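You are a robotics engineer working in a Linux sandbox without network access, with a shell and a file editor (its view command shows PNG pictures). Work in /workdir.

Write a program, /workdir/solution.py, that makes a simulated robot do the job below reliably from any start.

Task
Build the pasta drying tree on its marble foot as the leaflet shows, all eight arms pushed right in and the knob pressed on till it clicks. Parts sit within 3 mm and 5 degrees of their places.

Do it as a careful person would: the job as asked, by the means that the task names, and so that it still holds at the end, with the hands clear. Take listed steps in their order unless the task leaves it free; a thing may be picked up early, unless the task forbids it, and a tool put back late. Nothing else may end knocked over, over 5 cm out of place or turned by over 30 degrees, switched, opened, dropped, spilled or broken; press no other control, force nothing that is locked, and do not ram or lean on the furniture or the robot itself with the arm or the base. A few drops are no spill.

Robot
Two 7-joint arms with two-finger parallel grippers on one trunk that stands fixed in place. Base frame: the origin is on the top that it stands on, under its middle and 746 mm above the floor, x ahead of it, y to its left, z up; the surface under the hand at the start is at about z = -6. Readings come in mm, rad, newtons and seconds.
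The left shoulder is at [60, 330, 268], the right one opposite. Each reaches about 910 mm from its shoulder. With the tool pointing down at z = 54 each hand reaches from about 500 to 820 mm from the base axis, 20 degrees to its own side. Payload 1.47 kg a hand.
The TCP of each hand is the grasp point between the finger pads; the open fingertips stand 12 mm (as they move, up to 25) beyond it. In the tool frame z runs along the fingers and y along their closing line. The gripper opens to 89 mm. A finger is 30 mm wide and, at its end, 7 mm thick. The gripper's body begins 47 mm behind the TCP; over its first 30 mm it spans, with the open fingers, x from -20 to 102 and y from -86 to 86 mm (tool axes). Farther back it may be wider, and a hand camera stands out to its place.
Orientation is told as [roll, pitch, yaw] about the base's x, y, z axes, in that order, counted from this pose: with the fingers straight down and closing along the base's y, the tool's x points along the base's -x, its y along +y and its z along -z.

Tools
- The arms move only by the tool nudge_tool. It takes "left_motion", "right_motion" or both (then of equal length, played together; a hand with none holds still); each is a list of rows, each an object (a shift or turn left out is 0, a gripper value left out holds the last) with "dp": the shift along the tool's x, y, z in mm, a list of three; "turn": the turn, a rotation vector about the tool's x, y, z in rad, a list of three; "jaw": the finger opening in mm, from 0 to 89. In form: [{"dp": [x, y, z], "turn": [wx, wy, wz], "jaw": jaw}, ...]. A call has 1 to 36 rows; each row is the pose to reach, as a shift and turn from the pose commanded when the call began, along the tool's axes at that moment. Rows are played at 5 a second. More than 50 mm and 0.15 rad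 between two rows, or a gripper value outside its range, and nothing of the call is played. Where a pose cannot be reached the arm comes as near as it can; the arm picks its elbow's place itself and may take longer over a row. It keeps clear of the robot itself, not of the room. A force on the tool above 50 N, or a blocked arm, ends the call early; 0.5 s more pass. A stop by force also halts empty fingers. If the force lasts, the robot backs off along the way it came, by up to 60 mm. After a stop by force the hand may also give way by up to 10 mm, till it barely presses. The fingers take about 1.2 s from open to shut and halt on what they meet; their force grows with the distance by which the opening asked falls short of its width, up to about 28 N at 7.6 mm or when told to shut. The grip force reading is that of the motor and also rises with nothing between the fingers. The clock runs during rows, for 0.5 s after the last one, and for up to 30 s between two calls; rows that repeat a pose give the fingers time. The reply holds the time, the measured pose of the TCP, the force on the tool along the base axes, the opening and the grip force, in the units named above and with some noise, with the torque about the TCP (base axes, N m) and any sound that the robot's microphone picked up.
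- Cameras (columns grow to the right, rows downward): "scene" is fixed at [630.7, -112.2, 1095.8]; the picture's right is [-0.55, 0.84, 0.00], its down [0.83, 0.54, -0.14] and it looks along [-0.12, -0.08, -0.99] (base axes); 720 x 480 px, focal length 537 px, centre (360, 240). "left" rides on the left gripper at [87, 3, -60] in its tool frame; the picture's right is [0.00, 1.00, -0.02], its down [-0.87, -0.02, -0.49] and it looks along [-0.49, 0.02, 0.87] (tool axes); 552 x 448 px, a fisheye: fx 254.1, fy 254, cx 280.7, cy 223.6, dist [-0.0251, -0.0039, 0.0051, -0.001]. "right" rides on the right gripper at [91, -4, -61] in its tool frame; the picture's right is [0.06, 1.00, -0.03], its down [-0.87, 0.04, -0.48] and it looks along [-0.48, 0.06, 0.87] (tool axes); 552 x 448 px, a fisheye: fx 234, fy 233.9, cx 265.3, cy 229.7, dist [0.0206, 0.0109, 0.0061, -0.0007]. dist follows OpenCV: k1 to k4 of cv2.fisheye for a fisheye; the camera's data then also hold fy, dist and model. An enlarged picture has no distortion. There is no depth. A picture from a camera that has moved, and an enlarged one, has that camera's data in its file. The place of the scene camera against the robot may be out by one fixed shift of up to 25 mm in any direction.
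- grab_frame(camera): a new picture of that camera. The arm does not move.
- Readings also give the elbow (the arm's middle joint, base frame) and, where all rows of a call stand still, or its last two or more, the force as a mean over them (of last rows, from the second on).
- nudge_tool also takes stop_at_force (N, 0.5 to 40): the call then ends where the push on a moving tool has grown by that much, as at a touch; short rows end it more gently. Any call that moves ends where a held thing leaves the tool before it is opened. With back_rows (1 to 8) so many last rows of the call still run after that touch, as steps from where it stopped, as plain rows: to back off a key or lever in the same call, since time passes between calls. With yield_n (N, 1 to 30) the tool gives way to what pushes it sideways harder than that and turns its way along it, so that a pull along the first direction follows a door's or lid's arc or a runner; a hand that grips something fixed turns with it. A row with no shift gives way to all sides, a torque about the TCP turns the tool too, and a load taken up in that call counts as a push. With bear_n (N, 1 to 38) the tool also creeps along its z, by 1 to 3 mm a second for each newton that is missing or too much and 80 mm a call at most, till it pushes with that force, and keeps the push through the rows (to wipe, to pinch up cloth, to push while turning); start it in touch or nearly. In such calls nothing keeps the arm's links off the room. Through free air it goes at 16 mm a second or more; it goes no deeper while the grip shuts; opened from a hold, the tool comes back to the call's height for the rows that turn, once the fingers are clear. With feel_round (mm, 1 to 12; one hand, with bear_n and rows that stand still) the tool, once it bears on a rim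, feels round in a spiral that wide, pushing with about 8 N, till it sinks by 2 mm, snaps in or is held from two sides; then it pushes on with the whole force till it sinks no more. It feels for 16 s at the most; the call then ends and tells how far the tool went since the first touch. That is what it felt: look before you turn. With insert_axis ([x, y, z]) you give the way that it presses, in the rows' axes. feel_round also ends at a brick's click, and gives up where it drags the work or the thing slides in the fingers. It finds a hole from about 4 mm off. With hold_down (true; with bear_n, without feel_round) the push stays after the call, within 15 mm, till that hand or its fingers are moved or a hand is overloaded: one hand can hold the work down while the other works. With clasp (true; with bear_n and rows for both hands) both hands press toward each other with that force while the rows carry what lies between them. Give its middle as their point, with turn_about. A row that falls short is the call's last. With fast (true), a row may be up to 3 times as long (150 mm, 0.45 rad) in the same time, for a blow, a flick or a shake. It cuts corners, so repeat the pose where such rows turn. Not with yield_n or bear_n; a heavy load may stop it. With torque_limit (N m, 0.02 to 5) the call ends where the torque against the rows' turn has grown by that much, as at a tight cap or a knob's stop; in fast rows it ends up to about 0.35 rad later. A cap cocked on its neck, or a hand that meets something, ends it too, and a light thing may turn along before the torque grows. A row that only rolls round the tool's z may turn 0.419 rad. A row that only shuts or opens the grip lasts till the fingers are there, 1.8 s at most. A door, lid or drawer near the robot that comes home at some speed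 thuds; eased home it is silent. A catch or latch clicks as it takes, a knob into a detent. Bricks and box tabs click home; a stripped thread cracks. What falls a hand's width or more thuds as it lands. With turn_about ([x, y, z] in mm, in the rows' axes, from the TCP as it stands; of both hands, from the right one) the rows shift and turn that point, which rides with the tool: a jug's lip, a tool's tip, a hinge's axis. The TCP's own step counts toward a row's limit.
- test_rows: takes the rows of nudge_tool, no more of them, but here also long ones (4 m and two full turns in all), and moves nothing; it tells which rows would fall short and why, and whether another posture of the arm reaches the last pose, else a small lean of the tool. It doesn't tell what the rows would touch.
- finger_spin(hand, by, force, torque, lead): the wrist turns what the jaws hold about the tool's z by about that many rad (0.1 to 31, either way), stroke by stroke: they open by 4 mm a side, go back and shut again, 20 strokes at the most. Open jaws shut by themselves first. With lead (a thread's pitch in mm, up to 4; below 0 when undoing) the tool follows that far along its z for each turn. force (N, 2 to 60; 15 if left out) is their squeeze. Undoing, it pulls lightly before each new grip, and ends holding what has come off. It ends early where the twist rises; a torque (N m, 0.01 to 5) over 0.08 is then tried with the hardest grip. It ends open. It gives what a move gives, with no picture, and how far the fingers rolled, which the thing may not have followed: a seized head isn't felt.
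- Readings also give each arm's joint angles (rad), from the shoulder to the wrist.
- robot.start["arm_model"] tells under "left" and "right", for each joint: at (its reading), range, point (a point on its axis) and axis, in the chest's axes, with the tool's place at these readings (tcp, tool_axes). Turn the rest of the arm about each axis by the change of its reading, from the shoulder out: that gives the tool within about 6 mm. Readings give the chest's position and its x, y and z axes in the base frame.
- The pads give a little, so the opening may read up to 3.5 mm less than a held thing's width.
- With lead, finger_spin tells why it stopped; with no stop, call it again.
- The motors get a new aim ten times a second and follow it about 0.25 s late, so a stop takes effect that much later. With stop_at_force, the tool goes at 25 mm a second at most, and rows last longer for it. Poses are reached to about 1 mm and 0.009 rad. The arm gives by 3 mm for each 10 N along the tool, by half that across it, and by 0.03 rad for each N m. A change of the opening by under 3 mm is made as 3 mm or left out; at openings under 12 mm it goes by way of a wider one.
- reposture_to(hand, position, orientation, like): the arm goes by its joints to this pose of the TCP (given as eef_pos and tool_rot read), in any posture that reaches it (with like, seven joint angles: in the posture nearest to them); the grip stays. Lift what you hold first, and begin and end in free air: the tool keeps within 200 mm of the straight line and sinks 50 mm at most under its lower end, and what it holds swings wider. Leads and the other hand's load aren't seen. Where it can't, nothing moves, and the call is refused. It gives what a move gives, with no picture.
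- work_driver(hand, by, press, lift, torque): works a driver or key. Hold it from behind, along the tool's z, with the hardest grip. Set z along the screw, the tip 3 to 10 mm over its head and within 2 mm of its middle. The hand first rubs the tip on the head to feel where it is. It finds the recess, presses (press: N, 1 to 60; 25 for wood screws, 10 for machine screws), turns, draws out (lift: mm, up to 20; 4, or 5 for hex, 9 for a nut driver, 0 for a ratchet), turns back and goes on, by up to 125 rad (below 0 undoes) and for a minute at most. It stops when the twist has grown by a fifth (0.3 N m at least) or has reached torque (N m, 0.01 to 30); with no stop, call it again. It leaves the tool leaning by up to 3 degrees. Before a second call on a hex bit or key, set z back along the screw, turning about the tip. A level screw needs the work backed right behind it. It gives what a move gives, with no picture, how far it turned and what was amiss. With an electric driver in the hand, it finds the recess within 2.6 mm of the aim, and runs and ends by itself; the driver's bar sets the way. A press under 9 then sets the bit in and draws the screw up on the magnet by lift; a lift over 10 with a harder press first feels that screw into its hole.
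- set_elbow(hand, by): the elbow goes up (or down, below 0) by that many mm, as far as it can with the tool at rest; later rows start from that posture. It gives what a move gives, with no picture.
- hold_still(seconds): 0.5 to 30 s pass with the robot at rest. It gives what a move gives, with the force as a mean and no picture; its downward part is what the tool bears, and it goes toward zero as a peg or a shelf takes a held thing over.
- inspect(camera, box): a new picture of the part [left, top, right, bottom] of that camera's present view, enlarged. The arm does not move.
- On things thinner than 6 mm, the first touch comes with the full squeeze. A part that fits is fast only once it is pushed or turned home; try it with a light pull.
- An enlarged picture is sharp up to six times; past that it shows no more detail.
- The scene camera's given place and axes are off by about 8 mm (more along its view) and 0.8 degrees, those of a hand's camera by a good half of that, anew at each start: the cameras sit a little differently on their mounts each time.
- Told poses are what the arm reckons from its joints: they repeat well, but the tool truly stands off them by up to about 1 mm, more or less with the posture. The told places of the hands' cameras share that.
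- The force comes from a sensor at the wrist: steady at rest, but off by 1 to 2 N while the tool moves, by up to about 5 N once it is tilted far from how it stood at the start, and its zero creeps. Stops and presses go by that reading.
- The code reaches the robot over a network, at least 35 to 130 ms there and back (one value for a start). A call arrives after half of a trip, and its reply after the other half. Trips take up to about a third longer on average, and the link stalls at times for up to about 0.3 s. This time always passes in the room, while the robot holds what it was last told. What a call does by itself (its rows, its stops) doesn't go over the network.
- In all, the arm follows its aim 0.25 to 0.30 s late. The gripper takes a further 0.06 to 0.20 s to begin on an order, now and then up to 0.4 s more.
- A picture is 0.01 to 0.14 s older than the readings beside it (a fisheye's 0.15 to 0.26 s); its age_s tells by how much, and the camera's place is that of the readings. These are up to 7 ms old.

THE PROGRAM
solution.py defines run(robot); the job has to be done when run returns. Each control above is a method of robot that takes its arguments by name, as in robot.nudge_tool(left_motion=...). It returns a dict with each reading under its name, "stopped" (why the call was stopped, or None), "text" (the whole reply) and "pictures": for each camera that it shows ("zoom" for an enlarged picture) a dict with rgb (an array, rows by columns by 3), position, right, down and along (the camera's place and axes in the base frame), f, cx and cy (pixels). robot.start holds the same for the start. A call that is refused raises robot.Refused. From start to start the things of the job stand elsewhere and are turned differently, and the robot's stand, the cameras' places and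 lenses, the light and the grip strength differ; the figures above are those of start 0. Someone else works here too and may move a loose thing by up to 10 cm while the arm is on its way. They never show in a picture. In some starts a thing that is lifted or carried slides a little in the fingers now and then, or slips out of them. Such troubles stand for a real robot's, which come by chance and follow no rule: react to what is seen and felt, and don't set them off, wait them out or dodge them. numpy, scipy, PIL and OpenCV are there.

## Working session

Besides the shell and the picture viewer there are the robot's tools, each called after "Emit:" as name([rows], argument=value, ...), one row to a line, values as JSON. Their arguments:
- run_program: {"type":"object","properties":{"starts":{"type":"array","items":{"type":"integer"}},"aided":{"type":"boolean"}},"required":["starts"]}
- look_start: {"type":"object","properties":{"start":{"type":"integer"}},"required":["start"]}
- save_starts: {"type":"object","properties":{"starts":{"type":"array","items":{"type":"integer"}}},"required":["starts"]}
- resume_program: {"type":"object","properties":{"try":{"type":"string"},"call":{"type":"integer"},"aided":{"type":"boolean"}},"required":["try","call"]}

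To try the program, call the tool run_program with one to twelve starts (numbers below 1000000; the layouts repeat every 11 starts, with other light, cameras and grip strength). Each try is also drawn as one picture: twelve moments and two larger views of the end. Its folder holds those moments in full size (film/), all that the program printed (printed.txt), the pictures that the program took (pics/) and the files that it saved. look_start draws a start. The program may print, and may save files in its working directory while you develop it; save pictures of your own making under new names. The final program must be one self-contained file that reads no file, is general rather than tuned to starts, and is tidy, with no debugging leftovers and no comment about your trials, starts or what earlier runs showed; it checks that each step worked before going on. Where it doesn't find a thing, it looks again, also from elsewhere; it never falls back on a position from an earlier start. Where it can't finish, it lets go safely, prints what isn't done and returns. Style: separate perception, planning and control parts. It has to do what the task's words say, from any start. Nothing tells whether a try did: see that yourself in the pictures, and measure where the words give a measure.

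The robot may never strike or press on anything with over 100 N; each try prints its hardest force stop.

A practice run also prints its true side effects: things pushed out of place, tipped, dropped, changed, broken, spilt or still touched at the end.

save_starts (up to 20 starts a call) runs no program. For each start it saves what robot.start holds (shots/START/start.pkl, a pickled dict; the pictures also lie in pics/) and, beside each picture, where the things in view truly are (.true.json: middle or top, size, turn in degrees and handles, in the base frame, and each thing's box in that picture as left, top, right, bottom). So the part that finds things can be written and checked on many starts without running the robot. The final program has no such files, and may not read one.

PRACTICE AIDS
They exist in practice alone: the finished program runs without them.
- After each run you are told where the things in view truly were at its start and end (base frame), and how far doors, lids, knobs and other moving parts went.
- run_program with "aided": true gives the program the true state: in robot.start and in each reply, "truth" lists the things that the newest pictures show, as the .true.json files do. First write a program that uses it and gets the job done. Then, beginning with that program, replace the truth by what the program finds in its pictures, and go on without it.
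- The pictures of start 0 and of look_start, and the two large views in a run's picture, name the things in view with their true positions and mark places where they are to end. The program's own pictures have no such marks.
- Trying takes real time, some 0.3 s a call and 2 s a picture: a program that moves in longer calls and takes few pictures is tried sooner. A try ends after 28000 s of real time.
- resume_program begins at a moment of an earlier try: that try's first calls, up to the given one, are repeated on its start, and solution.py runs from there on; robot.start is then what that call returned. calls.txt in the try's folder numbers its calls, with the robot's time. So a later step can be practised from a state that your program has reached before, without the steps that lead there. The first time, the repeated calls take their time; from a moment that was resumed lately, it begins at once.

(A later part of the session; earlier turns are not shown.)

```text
                                                                                                                                                                                                                                                                                                                                                                                                                                                                                                                                                                                                                                                                                                                                                                                                                                                                                                                                                                                                                                                                                                                                                                                                                                                                                                                                                                                                                                                                         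                                                                                                                                                                                                                                                                                                                                                                                                                                                                                                                                                                                                       
## end call 643 t 994.5 real 1616 cpu 84 filled 7

start 21: the program ran to its end; ended at 629 s after 426 calls; force stops 0; side effects: none; picture: runs/030_start21/film.png
truly, at the start (base frame, mm): marble foot middle [349.0, -126.0, 7.0], turned 162.0 degrees; square post middle [446.0, -14.0, 7.0], turned -92.0 degrees; round head middle [333.0, -391.0, 32.0], turned 139.0 degrees; dowel arm middle [601.0, -298.0, 11.0], turned -155.0 degrees; dowel arm middle [578.0, -265.0, 11.0], turned -155.0 degrees; dowel arm middle [561.0, -228.0, 11.0], turned -155.0 degrees; dowel arm middle [546.0, -183.0, 11.0], turned -163.0 degrees; dowel arm middle [229.0, 46.0, 11.0], turned -163.0 degrees; dowel arm middle [217.0, 85.0, 11.0], turned -163.0 degrees; dowel arm middle [214.0, 126.0, 11.0], turned -163.0 degrees; dowel arm middle [194.0, 162.0, 11.0], turned -163.0 degrees; green knob middle [114.0, -166.0, 8.0], turned -125.0 degrees; leaflet middle [327.0, -605.0, 127.0], turned 142.0 degrees; dowel rest middle [569.0, -246.0, 3.0], turned 115.0 degrees; dowel rest middle [211.0, 104.0, 3.0], turned 107.0 degrees
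truly, at the end (base frame, mm): marble foot middle [352.0, -129.0, 7.0], turned 127.0 degrees; square post middle [352.0, -129.0, 87.0], turned -143.0 degrees; round head middle [352.0, -129.0, 191.0], turned 126.0 degrees; dowel arm middle [602.0, -298.0, 11.0], turned -155.0 degrees; dowel arm middle [579.0, -264.0, 11.0], turned -154.0 degrees; dowel arm middle [562.0, -228.0, 11.0], turned -154.0 degrees; dowel arm middle [546.0, -183.0, 11.0], turned -162.0 degrees; dowel arm middle [277.0, -184.0, 198.0], turned 36.0 degrees; dowel arm middle [428.0, -76.0, 196.0], turned -146.0 degrees; dowel arm middle [405.0, -205.0, 197.0], turned 124.0 degrees; dowel arm middle [297.0, -53.0, 197.0], turned -55.0 degrees; green knob middle [114.0, -166.0, 8.0], turned -125.0 degrees; dowel rest middle [570.0, -246.0, 3.0], turned 116.0 degrees
01] o 17.7  ['right hand out of reach, approached as far as the arm can: row 1 (row 1: the arm is stretched; short by 9.0 mm and 0.0 rad)']
Setback: no hand can take the dowel.
   . 423 draw_back nud r 628.0 [ 611.3 -162.6  287.8] F [ 0.1 -0.1 -0.1] M [0.0, 0.03, 0.0] o 17.7  ['right hand out of reach, approached as far as the arm can: row 1 (row 1: the arm is stretched; short by 7.0 mm and 0.0 rad)']
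Setback: no hand can take the dowel.
GAVE UP
                                                                                                                                                                                                                                                                                                                                                                                                                                                                                                                                                                                                                                                                                                                                                                                                                                                                                                                                                                                                                                                                                                                                                                                                                                                                                                                                                                                                                                                                                                                                                                                                                                                                                                                                                                                                                                                                                                                                                                                                                                                                                
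## end call 423 t 628.0 real 996 cpu 49 filled 4

start 7: the program ran to its end; ended at 982 s after 635 calls; force stops 0; side effects: none; picture: runs/030_start7/film.png
truly, at the start (base frame, mm): marble foot middle [431.0, -69.0, 9.0], turned 162.0 degrees; square post middle [520.0, 50.0, 9.0], turned 47.0 degrees; round head middle [416.0, -339.0, 34.0], turned -69.0 degrees; dowel arm middle [681.0, -183.0, 13.0], turned -128.0 degrees; dowel arm middle [649.0, -158.0, 13.0], turned -128.0 degrees; dowel arm middle [618.0, -134.0, 13.0], turned -128.0 degrees; dowel arm middle [587.0, -109.0, 13.0], turned -128.0 degrees; dowel arm middle [225.0, 162.0, 11.0], turned -96.0 degrees; dowel arm middle [186.0, 167.0, 13.0], turned -96.0 degrees; dowel arm middle [146.0, 171.0, 13.0], turned -96.0 degrees; dowel arm middle [107.0, 175.0, 10.0], turned -96.0 degrees; green knob middle [203.0, -2.0, 11.0], turned 63.0 degrees; dowel rest middle [634.0, -146.0, 5.0], turned 142.0 degrees; leaflet middle [316.0, -494.0, 128.0], turned 138.0 degrees; dowel rest middle [165.0, 165.0, 5.0], turned 152.0 degrees
truly, at the end (base frame, mm): marble foot middle [434.0, -79.0, 9.0], turned 73.0 degrees; square post middle [434.0, -79.0, 88.0], turned 73.0 degrees; round head middle [434.0, -79.0, 191.0], turned -108.0 degrees; dowel arm middle [474.0, -162.0, 196.0], turned -64.0 degrees; dowel arm middle [352.0, -121.0, 197.0], turned 27.0 degrees; dowel arm middle [404.0, -166.0, 196.0], turned -109.0 degrees; dowel arm middle [346.0, -50.0, 197.0], turned -19.0 degrees; dowel arm middle [464.0, 8.0, 196.0], turned 70.0 degrees; dowel arm middle [521.0, -109.0, 195.0], turned -20.0 degrees; dowel arm middle [516.0, -37.0, 196.0], turned 27.0 degrees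; dowel arm middle [393.0, 4.0, 194.0], turned 116.0 degrees; green knob middle [434.0, -79.0, 231.0], turned 8.0 degrees; leaflet middle [316.0, -494.0, 128.0], turned 138.0 degrees
s now the measured one']
    twist [ 4.  -4.6]
   . 629 square_head nud r 975.8 [433.1 -77.9 232.4] F [ 0.2 -1.2  0.4] M [0.14, -0.07, 0.03] o 28.5  
   . 630 let_go nud r 977.4 [433.1 -78.  232.3] F [ 0.  -1.2  0.4] M [0.18, 0.0, 0.02] o 50.5  
   . 631 let_go nud r 979.1 [432.8 -78.1 296.9] F [-0.3 -1.1  0.3] M [0.15, -0.04, 0.02] o 50.5  
   . 632 park rep r 981.4 [ 430.  -355.8  370. ] F [ 0.2 -0.7  0.1] M [0.11, 0.03, 0.01] o 50.5 dq 0.00 
                                                                                                                                                                                                                                                                                                                                                                                                                                                                                                                                                                                                                                                                                                                                                                                                                                                                                                                                                                                                                                                                                                                                                                                                                                                                                                                                                                                                                                                                                                                                                                                                                                                                                                                                                                                                                                        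                                                                                                                                                                                                                                        
## end call 632 t 981.4 real 1657 cpu 50 filled 8

start 18: the program ran to its end; ended at 285 s after 201 calls; force stops 0; side effects: none; picture: runs/030_start18/film.png
truly, at the start (base frame, mm): marble foot middle [431.0, -69.0, 9.0], turned 162.0 degrees; square post middle [520.0, 50.0, 9.0], turned 47.0 degrees; round head middle [416.0, -339.0, 34.0], turned -69.0 degrees; dowel arm middle [681.0, -183.0, 13.0], turned -128.0 degrees; dowel arm middle [649.0, -158.0, 13.0], turned -128.0 degrees; dowel arm middle [618.0, -134.0, 13.0], turned -128.0 degrees; dowel arm middle [587.0, -109.0, 13.0], turned -128.0 degrees; dowel arm middle [225.0, 162.0, 11.0], turned -96.0 degrees; dowel arm middle [186.0, 167.0, 13.0], turned -96.0 degrees; dowel arm middle [146.0, 171.0, 13.0], turned -96.0 degrees; dowel arm middle [107.0, 175.0, 10.0], turned -96.0 degrees; green knob middle [203.0, -2.0, 11.0], turned 63.0 degrees; leaflet middle [316.0, -494.0, 128.0], turned 138.0 degrees; dowel rest middle [634.0, -146.0, 5.0], turned 142.0 degrees; dowel rest middle [165.0, 165.0, 5.0], turned 152.0 degrees
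truly, at the end (base frame, mm): marble foot middle [431.0, -69.0, 9.0], turned 162.0 degrees; square post middle [431.0, -69.0, 88.0], turned -108.0 degrees; round head middle [431.0, -69.0, 191.0], turned -19.0 degrees; dowel arm middle [681.0, -183.0, 13.0], turned -128.0 degrees; dowel arm middle [649.0, -158.0, 13.0], turned -128.0 degrees; dowel arm middle [618.0, -134.0, 13.0], turned -128.0 degrees; dowel arm middle [401.0, -156.0, 197.0], turned 71.0 degrees; dowel arm middle [225.0, 162.0, 11.0], turned -96.0 degrees; dowel arm middle [186.0, 167.0, 13.0], turned -96.0 degrees; dowel arm middle [146.0, 171.0, 13.0], turned -96.0 degrees; dowel arm middle [107.0, 175.0, 10.0], turned -96.0 degrees; green knob middle [203.0, -2.0, 11.0], turned 63.0 degrees; leaflet middle [316.0, -494.0, 128.0], turned 138.0 degrees; dowel rest middle [634.0, -146.0, 5.0], turned 142.0 degrees
          ~~~~~~~~~~~~^^^^^^^^^^^^^^^^^^^^^^^
  File "solution.py", line 1076, in takings
    for choice in self.planner.rate(hand, options, jaws, without=kind)]
                  ~~~~~~~~~~~~~~~~~^^^^^^^^^^^^^^^^^^^^^^^^^^^^^^^^^^^
  File "solution.py", line 882, in rate
    for k, opening in enumerate(np.broadcast_to(jaw, poses.shape[1])):
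                                                     ~~~~~~~~~~~^^^
IndexError: tuple index out of range

                                                                                                                                                                                                                                                                                                                                                                                                                                                                                                                                                                                                                                                                                                                                                                                                                                                                                                                                                                                                                                                                                                                                                                                                                                                                                                                                                                                                                                                                                                                                                                                                                                                                                                                                                                                                                                                                                                                                                                                                                                                                                
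## end call 198 t 284.8 real 430 cpu 22 filled 1

start 2: the program ran to its end; ended at 979 s after 663 calls; force stops 0; side effects: none; picture: runs/030_start2/film.png
truly, at the start (base frame, mm): marble foot middle [366.0, -98.0, 6.0], turned 26.0 degrees; square post middle [376.0, 114.0, 6.0], turned 41.0 degrees; round head middle [484.0, -317.0, 30.0], turned 143.0 degrees; dowel arm middle [678.0, -294.0, 10.0], turned -135.0 degrees; dowel arm middle [664.0, -272.0, 10.0], turned -135.0 degrees; dowel arm middle [623.0, -239.0, 10.0], turned -135.0 degrees; dowel arm middle [595.0, -211.0, 10.0], turned -135.0 degrees; dowel arm middle [224.0, 126.0, 10.0], turned -139.0 degrees; dowel arm middle [198.0, 156.0, 10.0], turned -139.0 degrees; dowel arm middle [172.0, 186.0, 10.0], turned -139.0 degrees; dowel arm middle [138.0, 232.0, 6.0], turned -145.0 degrees; green knob middle [182.0, -158.0, 8.0], turned 26.0 degrees; dowel rest middle [636.0, -253.0, 2.0], turned 135.0 degrees; leaflet middle [335.0, -579.0, 124.0], turned 128.0 degrees; dowel rest middle [185.0, 171.0, 2.0], turned 131.0 degrees
truly, at the end (base frame, mm): marble foot middle [367.0, -93.0, 6.0], turned -162.0 degrees; square post middle [366.0, -93.0, 84.0], turned 18.0 degrees; round head middle [367.0, -93.0, 185.0], turned 19.0 degrees; dowel arm middle [329.0, -176.0, 191.0], turned -114.0 degrees; dowel arm middle [449.0, -131.0, 190.0], turned -24.0 degrees; dowel arm middle [451.0, -61.0, 190.0], turned 21.0 degrees; dowel arm middle [334.0, -9.0, 190.0], turned 111.0 degrees; dowel arm middle [396.0, -179.0, 190.0], turned 109.0 degrees; dowel arm middle [282.0, -125.0, 190.0], turned 21.0 degrees; dowel arm middle [405.0, -12.0, 191.0], turned -115.0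 degrees; dowel arm middle [138.0, 232.0, 6.0], turned -145.0 degrees; green knob middle [182.0, -158.0, 8.0], turned 26.0 degrees; leaflet middle [335.0, -579.0, 124.0], turned 128.0 degrees
0.08, -0.07, -0.01] o 50.0  
   . 660 draw_back nud r 971.2 [ 288.1 -277.9  314.4] F [-1.   1.   0.5] M [-0.14, -0.15, 0.03] o 0.0  
Setback: no dowel can be brought to a hole.
Setback: no dowel can be brought to a hole.
Setback: no dowel can be brought to a hole.
Setback: no dowel can be brought to a hole.
Setback: no dowel can be brought to a hole.
Setback: no dowel can be brought to a hole.
Setback: no dowel can be brought to a hole.
GAVE UP
                                                                                                                                                                                                                                                                                                                                                                                                                                                                                                                                                                                                                                                                                                                                                                                                                                                                                                                                                                                                                                                                                                                                                                                                                                                                                                                                                                                                                                                                                                                                                                                                                                                                                                                                                                                                                               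                                                                                                                                                                                                                                                 
## end call 660 t 971.2 real 1654 cpu 66 filled 7

start 3: the program ran to its end; ended at 1136 s after 744 calls; force stops 0; side effects: none; picture: runs/030_start3/film.png
truly, at the start (base frame, mm): marble foot middle [165.0, 62.0, 4.0], turned 83.0 degrees; square post middle [379.0, 41.0, 4.0], turned -169.0 degrees; round head middle [48.0, -147.0, 31.0], turned 154.0 degrees; dowel arm middle [274.0, -226.0, 9.0], turned -165.0 degrees; dowel arm middle [258.0, -185.0, 9.0], turned -165.0 degrees; dowel arm middle [247.0, -143.0, 9.0], turned -165.0 degrees; dowel arm middle [235.0, -101.0, 9.0], turned -165.0 degrees; dowel arm middle [295.0, 334.0, 9.0], turned -148.0 degrees; dowel arm middle [273.0, 372.0, 9.0], turned -148.0 degrees; dowel arm middle [250.0, 409.0, 9.0], turned -148.0 degrees; dowel arm middle [227.0, 446.0, 9.0], turned -148.0 degrees; green knob middle [-41.0, 201.0, 6.0], turned 27.0 degrees; dowel rest middle [261.0, 390.0, 0.0], turned 122.0 degrees; dowel rest middle [252.0, -164.0, 0.0], turned 105.0 degrees
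truly, at the end (base frame, mm): marble foot middle [221.0, 62.0, 4.0], turned -46.0 degrees; square post middle [221.0, 62.0, 90.0], turned 44.0 degrees; round head middle [221.0, 62.0, 203.0], turned -44.0 degrees; dowel arm middle [149.0, -9.0, 208.0], turned 44.0 degrees; dowel arm middle [293.0, 132.0, 209.0], turned -136.0 degrees; dowel arm middle [291.0, -10.0, 206.0], turned 134.0 degrees; dowel arm middle [150.0, 134.0, 207.0], turned -46.0 degrees; dowel arm middle [322.0, 65.0, 209.0], turned -177.0 degrees; dowel arm middle [224.0, -39.0, 210.0], turned 93.0 degrees; dowel arm middle [218.0, 162.0, 210.0], turned -88.0 degrees; dowel arm middle [120.0, 61.0, 211.0], turned 0.0 degrees; green knob middle [-41.0, 201.0, 6.0], turned 27.0 degrees; leaflet middle [-171.0, -119.0, 129.0], turned 89.0 degrees; dowel rest middle [262.0, 389.0, 0.0], turned 121.0 degrees; semolina crock middle [-237.0, 562.0, 61.0], turned 60.0 degrees
, 166.5, 92.58], 'orientation': [0.13, 0.06, 2.87], 'like': [0.93, 0.67, 1.02, 1.86, -0.6, 1.13, 2.49]} [1.288, 0.501, 0.602, 1.88, -0.255, 1.103, 2.061]
   . 724 close_in nud r 1135.8 [-60.6 158.9  90.2] F [ 0.  -0.5 -0.1] M [0.08, -0.02, -0.01] o 49.9  ['right hand out of reach, approached as far as the arm can: row 2 (row 2: the arm would meet the other arm; short by 9.0 mm and 0.07 rad)']
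Setback: the right hand was held up (None).
GAVE UP
                                                                                                                                                                                                                                                                                                                                                                                                                                                                                                                                                                                                                                                                                                                                                                                                                                                                                                                                                                                                                                                                                                                                                                                                                                                                                                                                                                                                                                                                                                                                                                                                                                                                                                                                                                                                                                                                                                                                                                                                                                                                                
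## end call 724 t 1135.8 real 1813 cpu 97 filled 8

start 4: the program ran to its end; ended at 1046 s after 692 calls; force stops 0; side effects: none; picture: runs/030_start4/film.png
truly, at the start (base frame, mm): marble foot middle [171.0, 89.0, 9.0], turned -89.0 degrees; square post middle [335.0, 194.0, 9.0], turned 178.0 degrees; round head middle [32.0, -130.0, 36.0], turned 96.0 degrees; dowel arm middle [236.0, -218.0, 14.0], turned -169.0 degrees; dowel arm middle [228.0, -174.0, 14.0], turned -169.0 degrees; dowel arm middle [219.0, -130.0, 14.0], turned -169.0 degrees; dowel arm middle [211.0, -87.0, 14.0], turned -169.0 degrees; dowel arm middle [223.0, 359.0, 14.0], turned -167.0 degrees; dowel arm middle [213.0, 403.0, 14.0], turned -167.0 degrees; dowel arm middle [203.0, 446.0, 14.0], turned -167.0 degrees; dowel arm middle [188.0, 511.0, 9.0], turned -173.0 degrees; green knob middle [-4.0, 190.0, 11.0], turned 62.0 degrees; dowel rest middle [224.0, -152.0, 5.0], turned 101.0 degrees; dowel rest middle [208.0, 424.0, 5.0], turned 103.0 degrees
truly, at the end (base frame, mm): marble foot middle [228.0, 82.0, 9.0], turned 81.0 degrees; square post middle [228.0, 82.0, 97.0], turned -97.0 degrees; round head middle [228.0, 82.0, 212.0], turned -99.0 degrees; dowel arm middle [240.0, 184.0, 215.0], turned -97.0 degrees; dowel arm middle [127.0, 100.0, 218.0], turned -11.0 degrees; dowel arm middle [330.0, 69.0, 216.0], turned 173.0 degrees; dowel arm middle [215.0, -20.0, 216.0], turned -97.0 degrees; dowel arm middle [146.0, 20.0, 218.0], turned 38.0 degrees; dowel arm middle [290.0, 1.0, 218.0], turned 128.0 degrees; dowel arm middle [168.0, 166.0, 215.0], turned -55.0 degrees; dowel arm middle [309.0, 145.0, 219.0], turned -142.0 degrees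; green knob middle [228.0, 82.0, 256.0], turned 117.0 degrees; dowel rest middle [208.0, 424.0, 5.0], turned 103.0 degrees
 -0.2 -0.3] M [0.01, -0.04, -0.01] o 31.3  
   . 686 let_go nud l 1041.5 [227.9  81.9 253.9] F [-0.2 -0.2 -0.5] M [0.03, -0.02, 0.0] o 49.7  
   . 687 let_go nud l 1043.0 [227.8  81.8 319.3] F [-0.1  0.5 -0.1] M [-0.07, -0.01, -0.01] o 49.7  
   . 688 park rep l 1044.5 [361.1 184.4 347.4] F [ 0.   0.3 -0.6] M [-0.05, 0.0, 0.0] o 49.7 dq 0.01 
   . 689 park rep l 1045.8 [429.8 357.9 369.9] F [ 0.   0.3 -0.5] M [-0.05, 0.02, 0.0] o 49.7 dq 0.00 
                                                                                                                                                                                                                                                                                                                                                                                                                                                                                                                                                                                                                                                                                                                                                                                                                                                                                                                                                                                                                                                                                                                                                                                                                                                                                                                                                                                                                                                                                                                                                                                                                                                                                                                                                                                                                                                                                                    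                                                                                                                                                                            
## end call 689 t 1045.8 real 1739 cpu 57 filled 8

start 5: the program ran to its end; ended at 281 s after 207 calls; force stops 0; side effects: none; picture: runs/030_start5/film.png
truly, at the start (base frame, mm): marble foot middle [325.0, -178.0, 7.0], turned -81.0 degrees; square post middle [487.0, 33.0, 7.0], turned 134.0 degrees; round head middle [458.0, -310.0, 31.0], turned 140.0 degrees; dowel arm middle [638.0, -278.0, 11.0], turned -143.0 degrees; dowel arm middle [615.0, -247.0, 11.0], turned -143.0 degrees; dowel arm middle [591.0, -215.0, 11.0], turned -143.0 degrees; dowel arm middle [567.0, -184.0, 11.0], turned -143.0 degrees; dowel arm middle [290.0, 134.0, 11.0], turned -177.0 degrees; dowel arm middle [288.0, 173.0, 11.0], turned -177.0 degrees; dowel arm middle [286.0, 213.0, 11.0], turned -177.0 degrees; dowel arm middle [284.0, 252.0, 11.0], turned -177.0 degrees; green knob middle [177.0, -3.0, 8.0], turned -78.0 degrees; leaflet middle [309.0, -545.0, 119.0], turned 124.0 degrees; dowel rest middle [603.0, -231.0, 3.0], turned 127.0 degrees; dowel rest middle [287.0, 193.0, 3.0], turned 93.0 degrees
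truly, at the end (base frame, mm): marble foot middle [325.0, -179.0, 7.0], turned -81.0 degrees; square post middle [325.0, -179.0, 84.0], turned -171.0 degrees; round head middle [325.0, -178.0, 186.0], turned -170.0 degrees; dowel arm middle [638.0, -278.0, 11.0], turned -143.0 degrees; dowel arm middle [615.0, -247.0, 11.0], turned -143.0 degrees; dowel arm middle [591.0, -215.0, 11.0], turned -143.0 degrees; dowel arm middle [442.0, -8.0, 0.0], turned -120.0 degrees; dowel arm middle [309.0, -89.0, 192.0], turned -80.0 degrees; dowel arm middle [288.0, 173.0, 11.0], turned -177.0 degrees; dowel arm middle [286.0, 213.0, 11.0], turned -177.0 degrees; dowel arm middle [284.0, 252.0, 11.0], turned -177.0 degrees; green knob middle [177.0, -3.0, 8.0], turned -78.0 degrees; dowel rest middle [287.0, 193.0, 3.0], turned 93.0 degrees; dowel rest middle [603.0, -231.0, 3.0], turned 127.0 degrees
          ~~~~~~~~~~~~^^^^^^^^^^^^^^^^^^^^^^^
  File "solution.py", line 1076, in takings
    for choice in self.planner.rate(hand, options, jaws, without=kind)]
                  ~~~~~~~~~~~~~~~~~^^^^^^^^^^^^^^^^^^^^^^^^^^^^^^^^^^^
  File "solution.py", line 882, in rate
    for k, opening in enumerate(np.broadcast_to(jaw, poses.shape[1])):
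                                                     ~~~~~~~~~~~^^^
IndexError: tuple index out of range

                                                                                                                                                                                                                                                                                                                                                                                                                                                                                                                                                                                                                                                                                                                                                                                                                                                                                                                                                                                                                                                                                                                                                                                                                                                                                                                                                                                                                                                                                                                                                                                                                                                                                                                                                                                                                                                                                                                                                                                                                                                                                
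## end call 204 t 280.8 real 427 cpu 23 filled 1

start 6: the program ran to its end; ended at 988 s after 673 calls; force stops 0; side effects: none; picture: runs/030_start6/film.png
truly, at the start (base frame, mm): marble foot middle [417.0, -119.0, 5.0], turned 138.0 degrees; square post middle [525.0, 19.0, 5.0], turned 55.0 degrees; round head middle [462.0, -355.0, 31.0], turned 33.0 degrees; dowel arm middle [683.0, -231.0, 9.0], turned -118.0 degrees; dowel arm middle [646.0, -211.0, 9.0], turned -118.0 degrees; dowel arm middle [608.0, -191.0, 9.0], turned -118.0 degrees; dowel arm middle [571.0, -171.0, 9.0], turned -118.0 degrees; dowel arm middle [274.0, 6.0, 9.0], turned -167.0 degrees; dowel arm middle [265.0, 47.0, 9.0], turned -167.0 degrees; dowel arm middle [255.0, 88.0, 9.0], turned -167.0 degrees; dowel arm middle [245.0, 130.0, 9.0], turned -167.0 degrees; green knob middle [172.0, -132.0, 6.0], turned 43.0 degrees; dowel rest middle [627.0, -201.0, 0.0], turned 152.0 degrees; dowel rest middle [260.0, 68.0, 0.0], turned 103.0 degrees; leaflet middle [298.0, -510.0, 115.0], turned 138.0 degrees
truly, at the end (base frame, mm): marble foot middle [411.0, -127.0, 5.0], turned 128.0 degrees; square post middle [411.0, -127.0, 89.0], turned -140.0 degrees; round head middle [411.0, -127.0, 199.0], turned 38.0 degrees; dowel arm middle [314.0, -115.0, 204.0], turned 173.0 degrees; dowel arm middle [397.0, -224.0, 205.0], turned 81.0 degrees; dowel arm middle [470.0, -206.0, 204.0], turned -54.0 degrees; dowel arm middle [490.0, -68.0, 203.0], turned -144.0 degrees; dowel arm middle [334.0, -188.0, 204.0], turned 39.0 degrees; dowel arm middle [352.0, -49.0, 204.0], turned -53.0 degrees; dowel arm middle [508.0, -141.0, 204.0], turned 171.0 degrees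; dowel arm middle [421.0, -29.0, 205.0], turned -95.0 degrees; green knob middle [411.0, -127.0, 241.0], turned 76.0 degrees; leaflet middle [298.0, -510.0, 115.0], turned 138.0 degrees; dowel rest middle [627.0, -201.0, 0.0], turned 152.0 degrees
 measured one']
    twist [ 3.8 -4.2]
   . 667 square_head nud r 983.2 [ 411.3 -127.1  240.6] F [-0.2 -0.3 -0.1] M [0.09, 0.01, 0.01] o 30.0  
   . 668 let_go nud r 985.0 [ 411.3 -127.2  240.6] F [-0.1 -0.3 -0.3] M [0.01, 0.01, 0.01] o 50.0  
   . 669 let_go nud r 986.6 [ 410.8 -127.1  305.7] F [-0.3 -0.4 -0.2] M [0.05, -0.02, 0.01] o 50.0  
   . 670 park rep r 988.1 [ 430.1 -357.5  370.7] F [ 0.  -0.6 -0.5] M [0.08, 0.01, 0.01] o 50.0 dq 0.01 
                                                                                                                                                                                                                                                                                                                                                                                                                                                                                                                                                                                                                                                                                                                                                                                                                                                                                                                                                                                                                                                                                                                                                                                                                                                                                                                                                                                                                                                                                                                                                                                                                                                                                                                                                                      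                                                                                                                                                                                                                                                                                                          
## end call 670 t 988.1 real 1621 cpu 50 filled 8

start 9: the program ran to its end; ended at 1022 s after 665 calls; force stops 0; side effects: none; picture: runs/030_start9/film.png
truly, at the start (base frame, mm): marble foot middle [295.0, -41.0, 5.0], turned 132.0 degrees; square post middle [425.0, 112.0, 5.0], turned 41.0 degrees; round head middle [463.0, -261.0, 32.0], turned -115.0 degrees; dowel arm middle [701.0, -190.0, 10.0], turned -138.0 degrees; dowel arm middle [671.0, -158.0, 10.0], turned -138.0 degrees; dowel arm middle [642.0, -125.0, 10.0], turned -138.0 degrees; dowel arm middle [612.0, -93.0, 10.0], turned -138.0 degrees; dowel arm middle [235.0, 181.0, 10.0], turned -172.0 degrees; dowel arm middle [229.0, 224.0, 10.0], turned -172.0 degrees; dowel arm middle [222.0, 268.0, 10.0], turned -172.0 degrees; dowel arm middle [210.0, 336.0, 5.0], turned -163.0 degrees; green knob middle [112.0, 37.0, 7.0], turned 105.0 degrees; dowel rest middle [225.0, 246.0, 1.0], turned 98.0 degrees; leaflet middle [342.0, -484.0, 125.0], turned 142.0 degrees; dowel rest middle [656.0, -142.0, 1.0], turned 132.0 degrees
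truly, at the end (base frame, mm): marble foot middle [269.0, -33.0, 5.0], turned -130.0 degrees; square post middle [269.0, -33.0, 92.0], turned -39.0 degrees; round head middle [269.0, -33.0, 206.0], turned 50.0 degrees; dowel arm middle [279.0, -135.0, 213.0], turned -84.0 degrees; dowel arm middle [371.0, -22.0, 211.0], turned 7.0 degrees; dowel arm middle [262.0, 68.0, 212.0], turned 94.0 degrees; dowel arm middle [202.0, -110.0, 212.0], turned -132.0 degrees; dowel arm middle [193.0, 34.0, 211.0], turned -42.0 degrees; dowel arm middle [333.0, 46.0, 210.0], turned -128.0 degrees; dowel arm middle [349.0, -97.0, 211.0], turned 142.0 degrees; dowel arm middle [168.0, -45.0, 211.0], turned 7.0 degrees; green knob middle [269.0, -33.0, 250.0], turned 11.0 degrees; leaflet middle [342.0, -484.0, 125.0], turned 142.0 degrees; dowel rest middle [225.0, 246.0, 1.0], turned 98.0 degrees
 the measured one']
    twist [ 3.4 -4.8]
   . 659 square_head nud r 1016.8 [269.1 -33.6 248.2] F [ 0.2  0.3 -0.1] M [0.0, -0.02, 0.01] o 31.3  
   . 660 let_go nud r 1018.4 [269.1 -33.6 248.2] F [ 0.1  0.1 -0.2] M [-0.02, 0.02, 0.01] o 50.3  
   . 661 let_go nud r 1020.0 [269.2 -33.8 313.3] F [-0.  -0.1 -0.1] M [-0.01, -0.01, 0.01] o 50.3  
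   . 662 park rep r 1021.5 [ 429.5 -358.3  369.9] F [0.1 0.5 0.1] M [-0.08, 0.01, 0.01] o 50.3 dq 0.02 
                                                                                                                                                                                                                                                                                                                                                                                                                                                                                                                                                                                                                                                                                                                                                                                                                                                                                                                                                                                                                                                                                                                                                                                                                                                                                                                                                                                                                                                                                                                                                                                                                                                                                                                                                                                                                                                                                                                                                                                                                                                                                
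## end call 662 t 1021.5 real 1669 cpu 47 filled 8
```

```bash
cd /workdir && cat > rep.sh <<'EOF'
#!/bin/bash
for r in "$@"; do echo -n "=== ${r:5}"; grep -a "^## \|^Setback\|^lift\|^  rest False\|GAVE\|Error\|REFUSED" $r/printed.txt | sed 's/^   . REFUSED.*/REFUSED/' | cut -c1-150 | uniq -c | awk '$2=="##"{step=$3"("$5")"; next}{n=$1; $1=""; if(step){printf "\n %s",step; step=""}; printf " |%s%s",$0,(n>1?" x"n:"")}END{print ""}' | sed 's/Setback: //g; s/\.0\b//g'; done
EOF
./rep.sh runs/030_* | cut -c1-900; python3 dev/end.py runs/030_start{4,6,7,9}
```

```text
=== 030_start1
 arm_1(163) | lift [237.8 21.4 7.9] 2 [([180, 57, 0], 150, 0)] [([181, 58, 24], 150, 0)] | rest False 0.18 0.26 | the rest came up with the dowel. | lift [237.8 21.2 7.8] 2 [([181, 57, 0], 150, 0)] [([181, 57, 23], 150, 0)] | rest False 0.19 0.22 | the rest came up with the dowel. | the left arm has no free way. x6 | GAVE UP
=== 030_start10
 the_head(110) | the fingers shut to 0 mm, which is not the head. | the head is not where it was.
 arm_3(266) | the dowel is not to be seen in the fingers.
 arm_8(580) | the fingers met something above the dowel. | lift [ 545.8 -182.4 10.5] 2 [([570, -246, 3], 115, 0)] [([569, -245, 21], 115, 5)] | rest False -0.16 0.12 | the rest came up with the dowel. | lift [ 545. -183.1 9.9] 2 [([570, -246, 3], 115, 0)] [([569, -245, 21], 115, 5)] | rest False -0.12 0.12 | the rest came up with the dowel. | no hand can take the dowel. x5 | GAVE UP
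=== 030_start12
 the_post(75) | the fingers met something above the post. | the post is not where it was.
 arm_1(177) | lift [236.9 21.3 8.3] 2 [([180, 57, 0], 150, 0)] [([181, 57, 24], 150, 0)] | rest False 0.22 0.26 | the rest came up with the dowel. | lift [237.1 20.3 7.3] 2 [([181, 57, 0], 150, 0)] [([181, 57, 24], 150, 0)] | rest False 0.23 0.22 | the rest came up with the dowel. | the left arm has no free way. x4 | REFUSED x2 | the left hand was held up (None). | REFUSED x2 | the left hand was held up (None). | GAVE UP
=== 030_start18
 arm_2(198) | if not job.attempt(step,TRIES): print('GAVE UP'); break | IndexError: tuple index out of range
=== 030_start2
 arm_1(138) | the dowel won't go into its hole.
 arm_3(363) | lift [ 622.9 -238.8 9.9] 0 [([636, -253, 2], 135, 0)] [([636, -252, 2], 135, 0)]
 arm_8(658) | no dowel can be brought to a hole. x8 | GAVE UP
=== 030_start21
 arm_3(243) | the dowel is not to be seen in the fingers.
 arm_5(380) | lift [ 545.8 -184.1 11.9] 2 [([569, -246, 3], 115, 0)] [([570, -246, 27], 115, 0)] | rest False 0.12 0.19 | the rest came up with the dowel. | lift [ 546.6 -183.7 12.3] 2 [([570, -246, 3], 116, 0)] [([570, -246, 26], 116, 0)] | rest False 0.15 0.19 | the rest came up with the dowel. | no hand can take the dowel. x6 | GAVE UP
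=== 030_start3
 the_post(91) | the foot is not where it was.
 arm_5(404) | lift [272.5 371. 8.9] 0 [([261, 390, 0], 122, 0)] [([261, 390, 0], 121, 0)]
 arm_6(469) | lift [295.9 334. 9.9] 0 [([261, 390, 0], 121, 0)] [([262, 389, 0], 121, 0)]
 the_knob(668) | the right arm has no free way. | the fingers met something above the knob. | the right arm has no free way. x2 | REFUSED x3 | the right hand was held up (None). | REFUSED x2 | the right hand was held up (None). | REFUSED x2 | the right hand was held up (None). | REFUSED x10 | the right hand was held up (None). | GAVE UP
=== 030_start4
 arm_7(489) | the dowel is not to be seen in the fingers.
 arm_8(574) | lift [187.5 511.1 7.9] 2 [([208, 424, 5], 103, 0)] [([208, 424, 5], 103, 0)]
=== 030_start5
 arm_2(175) | no hand can bring the dowel to a hole. x2 | if not job.attempt(step,TRIES): print('GAVE UP'); break | IndexError: tuple index out of range
=== 030_start6
 arm_3(252) | no hand can take the dowel.
 arm_4(325) | lift [264.7 46.9 9.3] 0 [([260, 68, 0], 103, 0)] [([260, 67, 0], 103, 0)]
 arm_7(490) | lift [254.4 88.3 9.3] 0 [([260, 67, 0], 103, 0)] [([260, 68, 0], 103, 0)]
=== 030_start7
=== 030_start9
 arm_4(320) | lift [611.8 -91.8 10. ] 0 [([656, -142, 1], 132, 0)] [([656, -141, 1], 132, 0)]
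 arm_6(440) | lift [209.1 335. 4.3] 2 [([225, 246, 1], 98, 0)] [([225, 246, 1], 98, 0)]
/030_start4 s 1.057 head [  0.   0. 203.] [171.0, 253.0] tilt 0 yaw 0.0 post [(2.0, 0)] knob [(array([ 0. ,  0. , -0.5]), [241.0, 271.0], 0)]
     (r-0.1 t+4.1 z-4 a+2 e3) (r-0.2 t-2.0 z-1 a-2 e6) (r+0.0 t+3.1 z-3 a+2 e4) (r+0.0 t+3.1 z-3 a+2 e4) (r+0.0 t+2.0 z-1 a+2 e5) (r-0.8 t+2.5 z-1 a+2 e6) (r+0.4 t-0.8 z-4 a-1 e3) (r-0.2 t+3.4 z+0 a+2 e6)
/030_start6 s 1.012 head [  0.   0. 194.] [160.0, 238.0] tilt 0 yaw 0.0 post [(2.0, 0)] knob [(array([ 0. ,  0. , -0.6]), [226.0, 256.0], 0)]
     (r-0.6 t-0.1 z-1 a+0 e6) (r-0.3 t-2.1 z-0 a-2 e6) (r+0.3 t-2.1 z-1 a-2 e5) (r+0.3 t-2.1 z-2 a-2 e5) (r-0.1 t+0.7 z-1 a+1 e5) (r-0.5 t-1.5 z-1 a-1 e5) (r-0.3 t-2.1 z-1 a-2 e5) (r+0.2 t+2.0 z-0 a+2 e6)
/030_start7 s 0.946 head [  0.   0. 182.] [154.0, 228.0] tilt 0 yaw -1.0 post [(0.0, 0)] knob [(array([0. , 0. , 0.2]), [217.0, 244.0], 0)]
     (r+0.2 t-3.6 z-1 a-2 e6) (r+0.2 t-1.4 z-0 a-1 e6) (r+0.1 t-3.3 z-1 a-2 e5) (r+0.7 t-2.0 z-0 a-2 e6) (r+0.1 t-3.3 z-1 a-3 e5) (r+0.1 t-3.3 z-2 a-3 e4) (r+0.2 t-1.4 z-1 a-1 e6) (r+0.7 t-2.8 z-3 a-2 e4)
/030_start9 s 1.046 head [  0.   0. 201.] [166.0, 247.0] tilt 0 yaw 0.0 post [(1.0, 180)] knob [(array([ 0.,  0., -0.]), [235.0, 266.0], 0)]
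     (r+0.8 t+1.1 z+0 a+1 e6) (r+0.9 t+2.1 z-2 a+2 e4) (r-0.4 t-1.8 z-1 a-1 e5) (r+0.4 t-1.8 z-1 a-2 e5) (r-0.3 t-2.5 z-2 a-2 e4) (r+0.0 t+1.8 z-3 a+2 e3) (r+0.8 t+2.4 z-2 a+2 e4) (r+0.1 t+3.2 z-2 a+2 e4)
```

```bash
cd /workdir && f(){ echo "== $1"; grep -a -v "^   \. \|colour\|^    press" runs/030_start$1/printed.txt | grep -a -m1 -B$3 -A$4 "$2" | sed 's/  */ /g; s/ fit //' | cut -c1-165; }; f 10 "which is not the head" 1 5; f 12 "above the post" 1 5; f 3 "foot is not where" 1 3; f 3 "above the knob" 1 0; f 10 "not to be seen in the" 2 3;  f 21 "not to be seen in the" 2 3; f 4 "not to be seen in the" 2 3; f 5 "no hand can bring" 3 1
```

```text
== 10
locate head n [117, 119] mark 0.64 at [ 332.9 -390.6 -6.1] moved [-0.8 -1. -1.9] [ 0. -0.1 -0.3] err [-0.2 0.4 -1.2] yaw -0.4 tilt 0.1/0
Setback: the fingers shut to 0.0 mm, which is not the head.
locate head n [127, 129] mark 0.02 at [ 340.6 -367.2 -5.9] moved [ 7.7 23.4 0.3] [-0. -0. -2.2] err [-14.4 -25.2 -0.9] yaw -0.7 tilt 0.0/0
Setback: the head is not where it was.
collect head n [134] mark 0.74 at [ 356.3 -342.4 -4.6] moved [-11.2 0.1 1. ] [-0. -0.1 1.6] err [ 1.2 -0.4 0.4] yaw -0.4 tilt 0.1/0
locate head n [139, 141] mark 0.57 at [ 355.4 -341.7 -5.9] moved [-0.8 0.7 -1.3] [ 0. -0.1 0. ] err [ 0.3 0.3 -1. ] yaw -0.4 tilt 0.1/0
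set_head post n [151] mark 0.67 at [ 350.1 -125.6 86.4] moved [ 1.1 -0. -0.2] [ 0.1 -0.2 0.1] err [ 0.1 0.4 -0.6] yaw -0.4 tilt 0.2/0
== 12
locate post n [81, 83] mark 0.82 at [497.4 44.9 2.1] moved [-2.1 0.3 -0.9] [ 0.2 0.4 -0.3] err [-0.6 -0.1 -1.9] yaw 0.1 tilt 90.1/90
Setback: the fingers met something above the post.
locate post n [93, 95] mark 0.16 at [496.5 5.7 3.1] moved [ -0.9 -39.1 1. ] [-1.7 0.1 -0. ] err [-26.5 43.7 -0.9] yaw 15.8 tilt 90.2/90
Setback: the post is not where it was.
collect post n [103] mark 0.81 at [522.7 -38.5 1. ] moved [ 0.2 -1. -2.6] [-0.9 -0. -0.4] err [-0.3 -0.5 -3. ] yaw 15.9 tilt 90.0/90
locate post n [109, 111] mark 0.79 at [523.4 -39.7 3.8] moved [ 0.7 -1.2 2.8] [-0. -0.2 -0. ] err [ 0.4 -1.7 -0.2] yaw 15.9 tilt 89.7/90
set_post foot n [120] mark 0.94 at [393.4 -93.1 16.1] moved [ 0. -0.7 -0. ] [-0.2 0. -0.4] err [-0.7 -1.1 -0.4] yaw 0.2 tilt 0.2/0
== 3
set_post foot n [108] mark 0.27 at [154.9 84.9 18.5] moved [-10.4 23.7 0.2] [0. 0. 6.8] err [-73.1 -2.1 1.1] yaw 7.1 tilt 0.0/0
Setback: the foot is not where it was.
hunt_foot foot n [116] mark 0.04 at [177.2 77.8 18.4] moved [11.9 16.6 0. ] [-0. -0. 1.3] err [-50.8 -9.2 0.9] yaw 1.6 tilt 0.0/0
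hunt_foot foot n [116] mark 0.06 at [135.6 58.4 18.4] moved [-7.7 -2.8 0. ] [-0. 0. 20.4] err [-92.4 -28.6 0.9] yaw 20.7 tilt 0.0/0
hunt_foot foot n [116] mark 0.03 at [146.3 26.9 18.4] moved [-19. -12.3 0. ] [-0. 0. -1.4] err [-81.7 -60.1 1. ] yaw -1.0 tilt 0.0/0
== 3
locate knob n [685, 687] mark 0.90 at [-41.2 200.6 -8.2] moved [-2.5 2.2 0.2] [ 0.2 -0.2 10.5] err [-0.2 -0.4 0.8] yaw -148.4 tilt 0.3/0
Setback: the fingers met something above the knob.
== 10
sight_dowel dowel n [307, 309] mark 0.45 at [ 426. -235.6 199.7] moved [ 1.9 -1. -0.5] [ 1.5 -1.9 0. ] err [1. 0.4 0.7] yaw -1.1 tilt 82.0/8
sight_dowel dowel n [307, 309] mark 0.34 at [ 423.1 -234.7 201.3] moved [-0.8 1. -1.3] [ 0.4 -2.9 0.1] err [-1.9 1.3 2.3] yaw 0.1 tilt 81.0/8
Setback: the dowel is not to be seen in the fingers.
check_hold dowel n [313] mark 0.76 at [ 429.5 -240.8 257.7] moved [0.1 0.1 1.8] [-0. -1.6 0.3] err [-0.5 1.2 -1.3] yaw 0.4 tilt 82.3/8
see_head head n [321] mark 0.75 at [ 351.9 -127.5 154.1] moved [ 0.2 -0.1 0.6] [ 0.1 -0. -0.1] err [-0. 0.5 0.1] yaw 0.1 tilt 0.1/0
see_head head n [325] mark 0.71 at [ 352.1 -127.4 153.6] moved [ 0.2 0.1 -0.5] [-0. -0. -0.] err [ 0.2 0.7 -0.4] yaw 0.1 tilt 0.1/0
== 21
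sight_dowel dowel n [285, 287] mark 0.54 at [ 426.5 -235.3 202.7] moved [ 1.5 -0.9 -1.3] [ 2.5 -3.1 0. ] err [ 1.5 -0.3 0.7] yaw -2.4 tilt 80.7/6
sight_dowel dowel n [285, 287] mark 0.53 at [ 426.2 -235.6 203.2] moved [ 1.5 -0.5 -1.9] [ 3.3 -4. -0.1] err [ 1.2 -0.6 1.2] yaw -3.2 tilt 79.8/6
Setback: the dowel is not to be seen in the fingers.
check_hold dowel n [291] mark 0.89 at [ 429.6 -240.9 261. ] moved [ 0.3 0.1 -0.4] [-0.1 -0.1 0.2] err [-0.4 0.1 -0. ] yaw 0.1 tilt 83.7/6
see_head head n [299] mark 0.75 at [ 350.1 -128.5 154.6] moved [-0.2 -0.5 0.4] [ 0.1 0. -0.1] err [-0.9 -0.3 0.6] yaw 0.8 tilt 0.2/0
see_head head n [303] mark 0.72 at [ 350.2 -128.1 154.2] moved [ 0.1 0.3 -0.4] [-0.1 -0.1 -0.1] err [-0.8 0.1 0.3] yaw 0.8 tilt 0.3/0
== 4
sight_dowel dowel n [529, 531] mark 0.55 at [341.7 146.3 223. ] moved [ 1. 0.4 -1.3] [-1. -0.9 -0.1] err [ 0.7 -0.7 1. ] yaw 1.1 tilt 83.1/6
sight_dowel dowel n [529, 531] mark 0.54 at [341.6 146.5 223.1] moved [ 1. 0.2 -1.5] [-1.2 -1.1 -0.4] err [ 0.6 -0.5 1.1] yaw 1.3 tilt 82.9/6
Setback: the dowel is not to be seen in the fingers.
check_hold dowel n [535] mark 0.85 at [347.4 151.3 281.2] moved [-0. 0.1 0. ] [-0. -0. 0.2] err [-0.6 -0.7 0.2] yaw 0.2 tilt 84.0/6
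see_head head n [543] mark 0.64 at [225.8 63.6 171.6] moved [-0.3 0.5 0.6] [-0. -0.1 0.1] err [-0.2 0.5 0.3] yaw 1.1 tilt 0.1/0
see_head head n [547] mark 0.64 at [226.2 63.3 171.1] moved [ 0.3 -0.4 -0.5] [-0. 0. -0.1] err [ 0.1 0.2 -0.2] yaw 1.0 tilt 0.1/0
== 5
locate dowel n [182, 184] mark 0.88 at [ 590.1 -215.9 10.3] moved [-2.6 -1.5 0.2] [-1.2 -0.8 -5.8] err [-0.9 -0.9 -0.7] yaw 0.2 tilt 90.0/0
 rest True 1.00 0.21
check_hold dowel n [192] mark 0.77 at [ 582.1 -172.5 89.5] moved [-0.1 -0.1 1.5] [-0.1 -1.8 0. ] err [-0.9 -1.5 -0.5] yaw 0.3 tilt 88.0/2
Setback: no hand can bring the dowel to a hole.
check_hold dowel n [194] mark 0.84 at [ 591.3 -165.1 147.7] moved [ 0.4 -0. -0.5] [ 0. -0.1 0.1] err [-0.7 -1.1 0.7] yaw 0.2 tilt 88.1/2
```

```bash
cd /workdir && grep -a -m1 -B2 "above the knob" runs/030_start3/printed.txt | cut -c1-330; grep -a -B28 -m1 "won't go into" runs/030_start2/printed.txt | grep -a -v "^   \. " | cut -c1-170; grep -a "feed" runs/030_start2/printed.txt | grep -a -v "^   \. " | head -18 | sed 's/  */ /g' | tr '\n' ';'; python3 dev/show.py 4 340 030_start10 307 309 >/dev/null; cp pics/s.png pics/s1.png; python3 dev/show.py 4 340 030_start21 285 >/dev/null; cp pics/s.png pics/s2.png; cat dev/show.py | head -30
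```

```text
   . 688 take nud l 1051.1 [-50.  185.8  60.3] F [ 0.5  0.4 -0.3] M [-0.12, 0.06, -0.01] o 50.4  
   . 689 grasp nud l 1052.6 [-48.2 187.5  52. ] F [0.6 0.5 0. ] M [-0.08, 0.06, 0.0] o 50.4  ["stopped in row 5 (left hand): the force on the tool changed by as much as was asked; the commanded pose now lies on the row's line, as far along as th"]
Setback: the fingers met something above the knob.
  fit sight_dowel dowel n [245, 247] mark 0.84 at [ 421.  -211.8  194.8] moved [ 0.1 -0.1 -0.5] [ 0.1 -0.1  0. ] err [ 5.   0.2 -5.2] yaw 0.8 tilt 84.1/6
    feed [10.  -1.1] [-0.2 -0.1  0.1]
  fit see_head head n [253] mark 0.80 at [365.8 -97.6 148.5] moved [0.1 0.2 0. ] [ 0.   0.  -0.1] err [-0.1  0.5 -0.7] yaw -0.3 tilt 0.1/0
  fit sight_dowel dowel n [255, 257] mark 0.82 at [ 420.4 -211.   194.4] moved [-0.2  0.1 -0.1] [-0.2  0.3  0. ] err [ 4.4 -0.  -4.6] yaw 1.0 tilt 84.4/6
    feed [ 9.4 -1.7] [-0.8 -0.5 -0.6]
  fit see_head head n [263] mark 0.80 at [365.9 -97.4 148.5] moved [0.1 0.2 0. ] [ 0.   0.  -0.1] err [-0.   0.7 -0.7] yaw -0.3 tilt 0.2/0
  fit sight_dowel dowel n [265, 267] mark 0.82 at [ 419.3 -210.8  194.7] moved [-0.6  0.4 -0.6] [-0.1 -0.  -0.1] err [ 4.3  0.2 -4.3] yaw 0.8 tilt 84.1/7
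    feed [ 8.9 -0.7] [-0.7 -0.4 -0.2]
Setback: the dowel won't go into its hole.
 feed [ 8. -1.] [-0.5 -0.2 0. ]; feed [10.2 -1.5] [-0.7 -0.4 -0.3]; feed [ 9.6 -2.7] [-0.7 -0.4 -0.6]; feed [ 9.5 -2.2] [-0.4 -0.2 -0.1]; feed [10.6 -1.4] [-0.6 -0.2 0.6]; feed [ 9.4 -0.8] [-0.7 -0.3 0.3]; feed [10.1 -1.5] [-0.8 -0.3 0.9]; feed [6.4 1.3] [ 0.7 0.1 -2.1]; feed [10. -1.1] [-0.2 -0.1 0.1]; feed [ 9.4 -1.7] [-0.8 -0.5 -0.6]; feed [ 8.9 -0.7] [-0.7 -0.4 -0.2]; feed [0.3 5.9] [-0. -0. 0.1]; feed [5. 7.4] [-0.7 -0.2 1.1]; feed [11.1 7.6] [-0.9 -0.4 0.4]; feed [13.8 7.6] [-0.4 -0.2 -0.1]; feed [0. 5.3] [-0.5 -0.1 -0.8]; feed [5.5 7.3] [-1.4 -0.8 1.1]; feed [13.7 7.2] [-1.1 -0.8 2.9];# show.py COLS WIDTH [refit] RUN n n RUN n : overlays of logged fits
from pl import *
fs=[]; refit='refit' in sys.argv
for a in sys.argv[3:]:
    if a=='refit': continue
    if '_' in a: run=a; continue
    n,_,k=a.partition(':'); e=entry(run,int(n),k=int(k or 0)); w=mkworld(e); sh=Shape(e['kind'],w); vs=views(e); part=e['part']
    if refit:
        f=Fit(sh,e['guess'],vs,e['spread']); part=f.part; print(run,n,'%.2f -> %.2f'%(e['mark'],f.mark),origin(part)-origin(e['part']))
    v=vs[[v['n'] for v in e['views']].index(int(n))]
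    fn='/tmp/o%d.png'%len(fs); Image.fromarray(draw(v,sh,part,gain=1.3)).save(fn); fs.append(fn)
sheet(fs,'/workdir/pics/s.png',int(sys.argv[1]),int(sys.argv[2]))
```

```bash
cd /workdir && grep -a "check_hold dowel\|sight_dowel dowel" runs/030_start2/printed.txt | head -15 | sed 's/ at .*moved/ mv/; s/  */ /g' | sed -n '1,4p;12,15p'; python3 dev/show.py 4 350 030_start10 307 309 030_start21 285 287 030_start2 245 247 030_start4 529 531
```

```text
 fit check_hold dowel n [153] mark 0.90 mv [-0.6 0.2 0.7] [ 0. 0. -0.1] err [ 0.7 0.3 -0.4] yaw 0.1 tilt 89.7/0
 fit sight_dowel dowel n [166, 168] mark 0.81 mv [ 2.5 -1.6 0.8] [ 1.2 -1.4 -0. ] err [ 2. -0.1 -1.9] yaw -1.1 tilt 82.7/6
 fit sight_dowel dowel n [176, 178] mark 0.81 mv [ 1.4 -1. 0.9] [-0.3 0.5 -0. ] err [ 3.8 -1. -3.2] yaw -0.7 tilt 84.8/4
 fit sight_dowel dowel n [186, 188] mark 0.83 mv [-0.2 -0.6 0.7] [-0.3 0.2 -0. ] err [ 3.5 -0.5 -3.8] yaw -0.4 tilt 84.1/5
 fit sight_dowel dowel n [265, 267] mark 0.82 mv [-0.6 0.4 -0.6] [-0.1 -0. -0.1] err [ 4.3 0.2 -4.3] yaw 0.8 tilt 84.1/7
 fit check_hold dowel n [276] mark 0.77 mv [-3.5 3.9 -2.9] [ 0.9 -1. -0. ] err [-0.9 0.7 -0.8] yaw -0.1 tilt 83.0/7
 fit sight_dowel dowel n [290, 292] mark 0.74 mv [ 0.5 -0.7 0.1] [-0.6 0.9 -0. ] err [ 0.2 0.2 -1.4] yaw 0.1 tilt 84.9/6
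 fit check_hold dowel n [329] mark 0.92 mv [-0. 0.3 -0. ] [ 0.1 -0.1 0.2] err [-0.3 -0.6 -0.9] yaw -0.1 tilt 90.0/0
```

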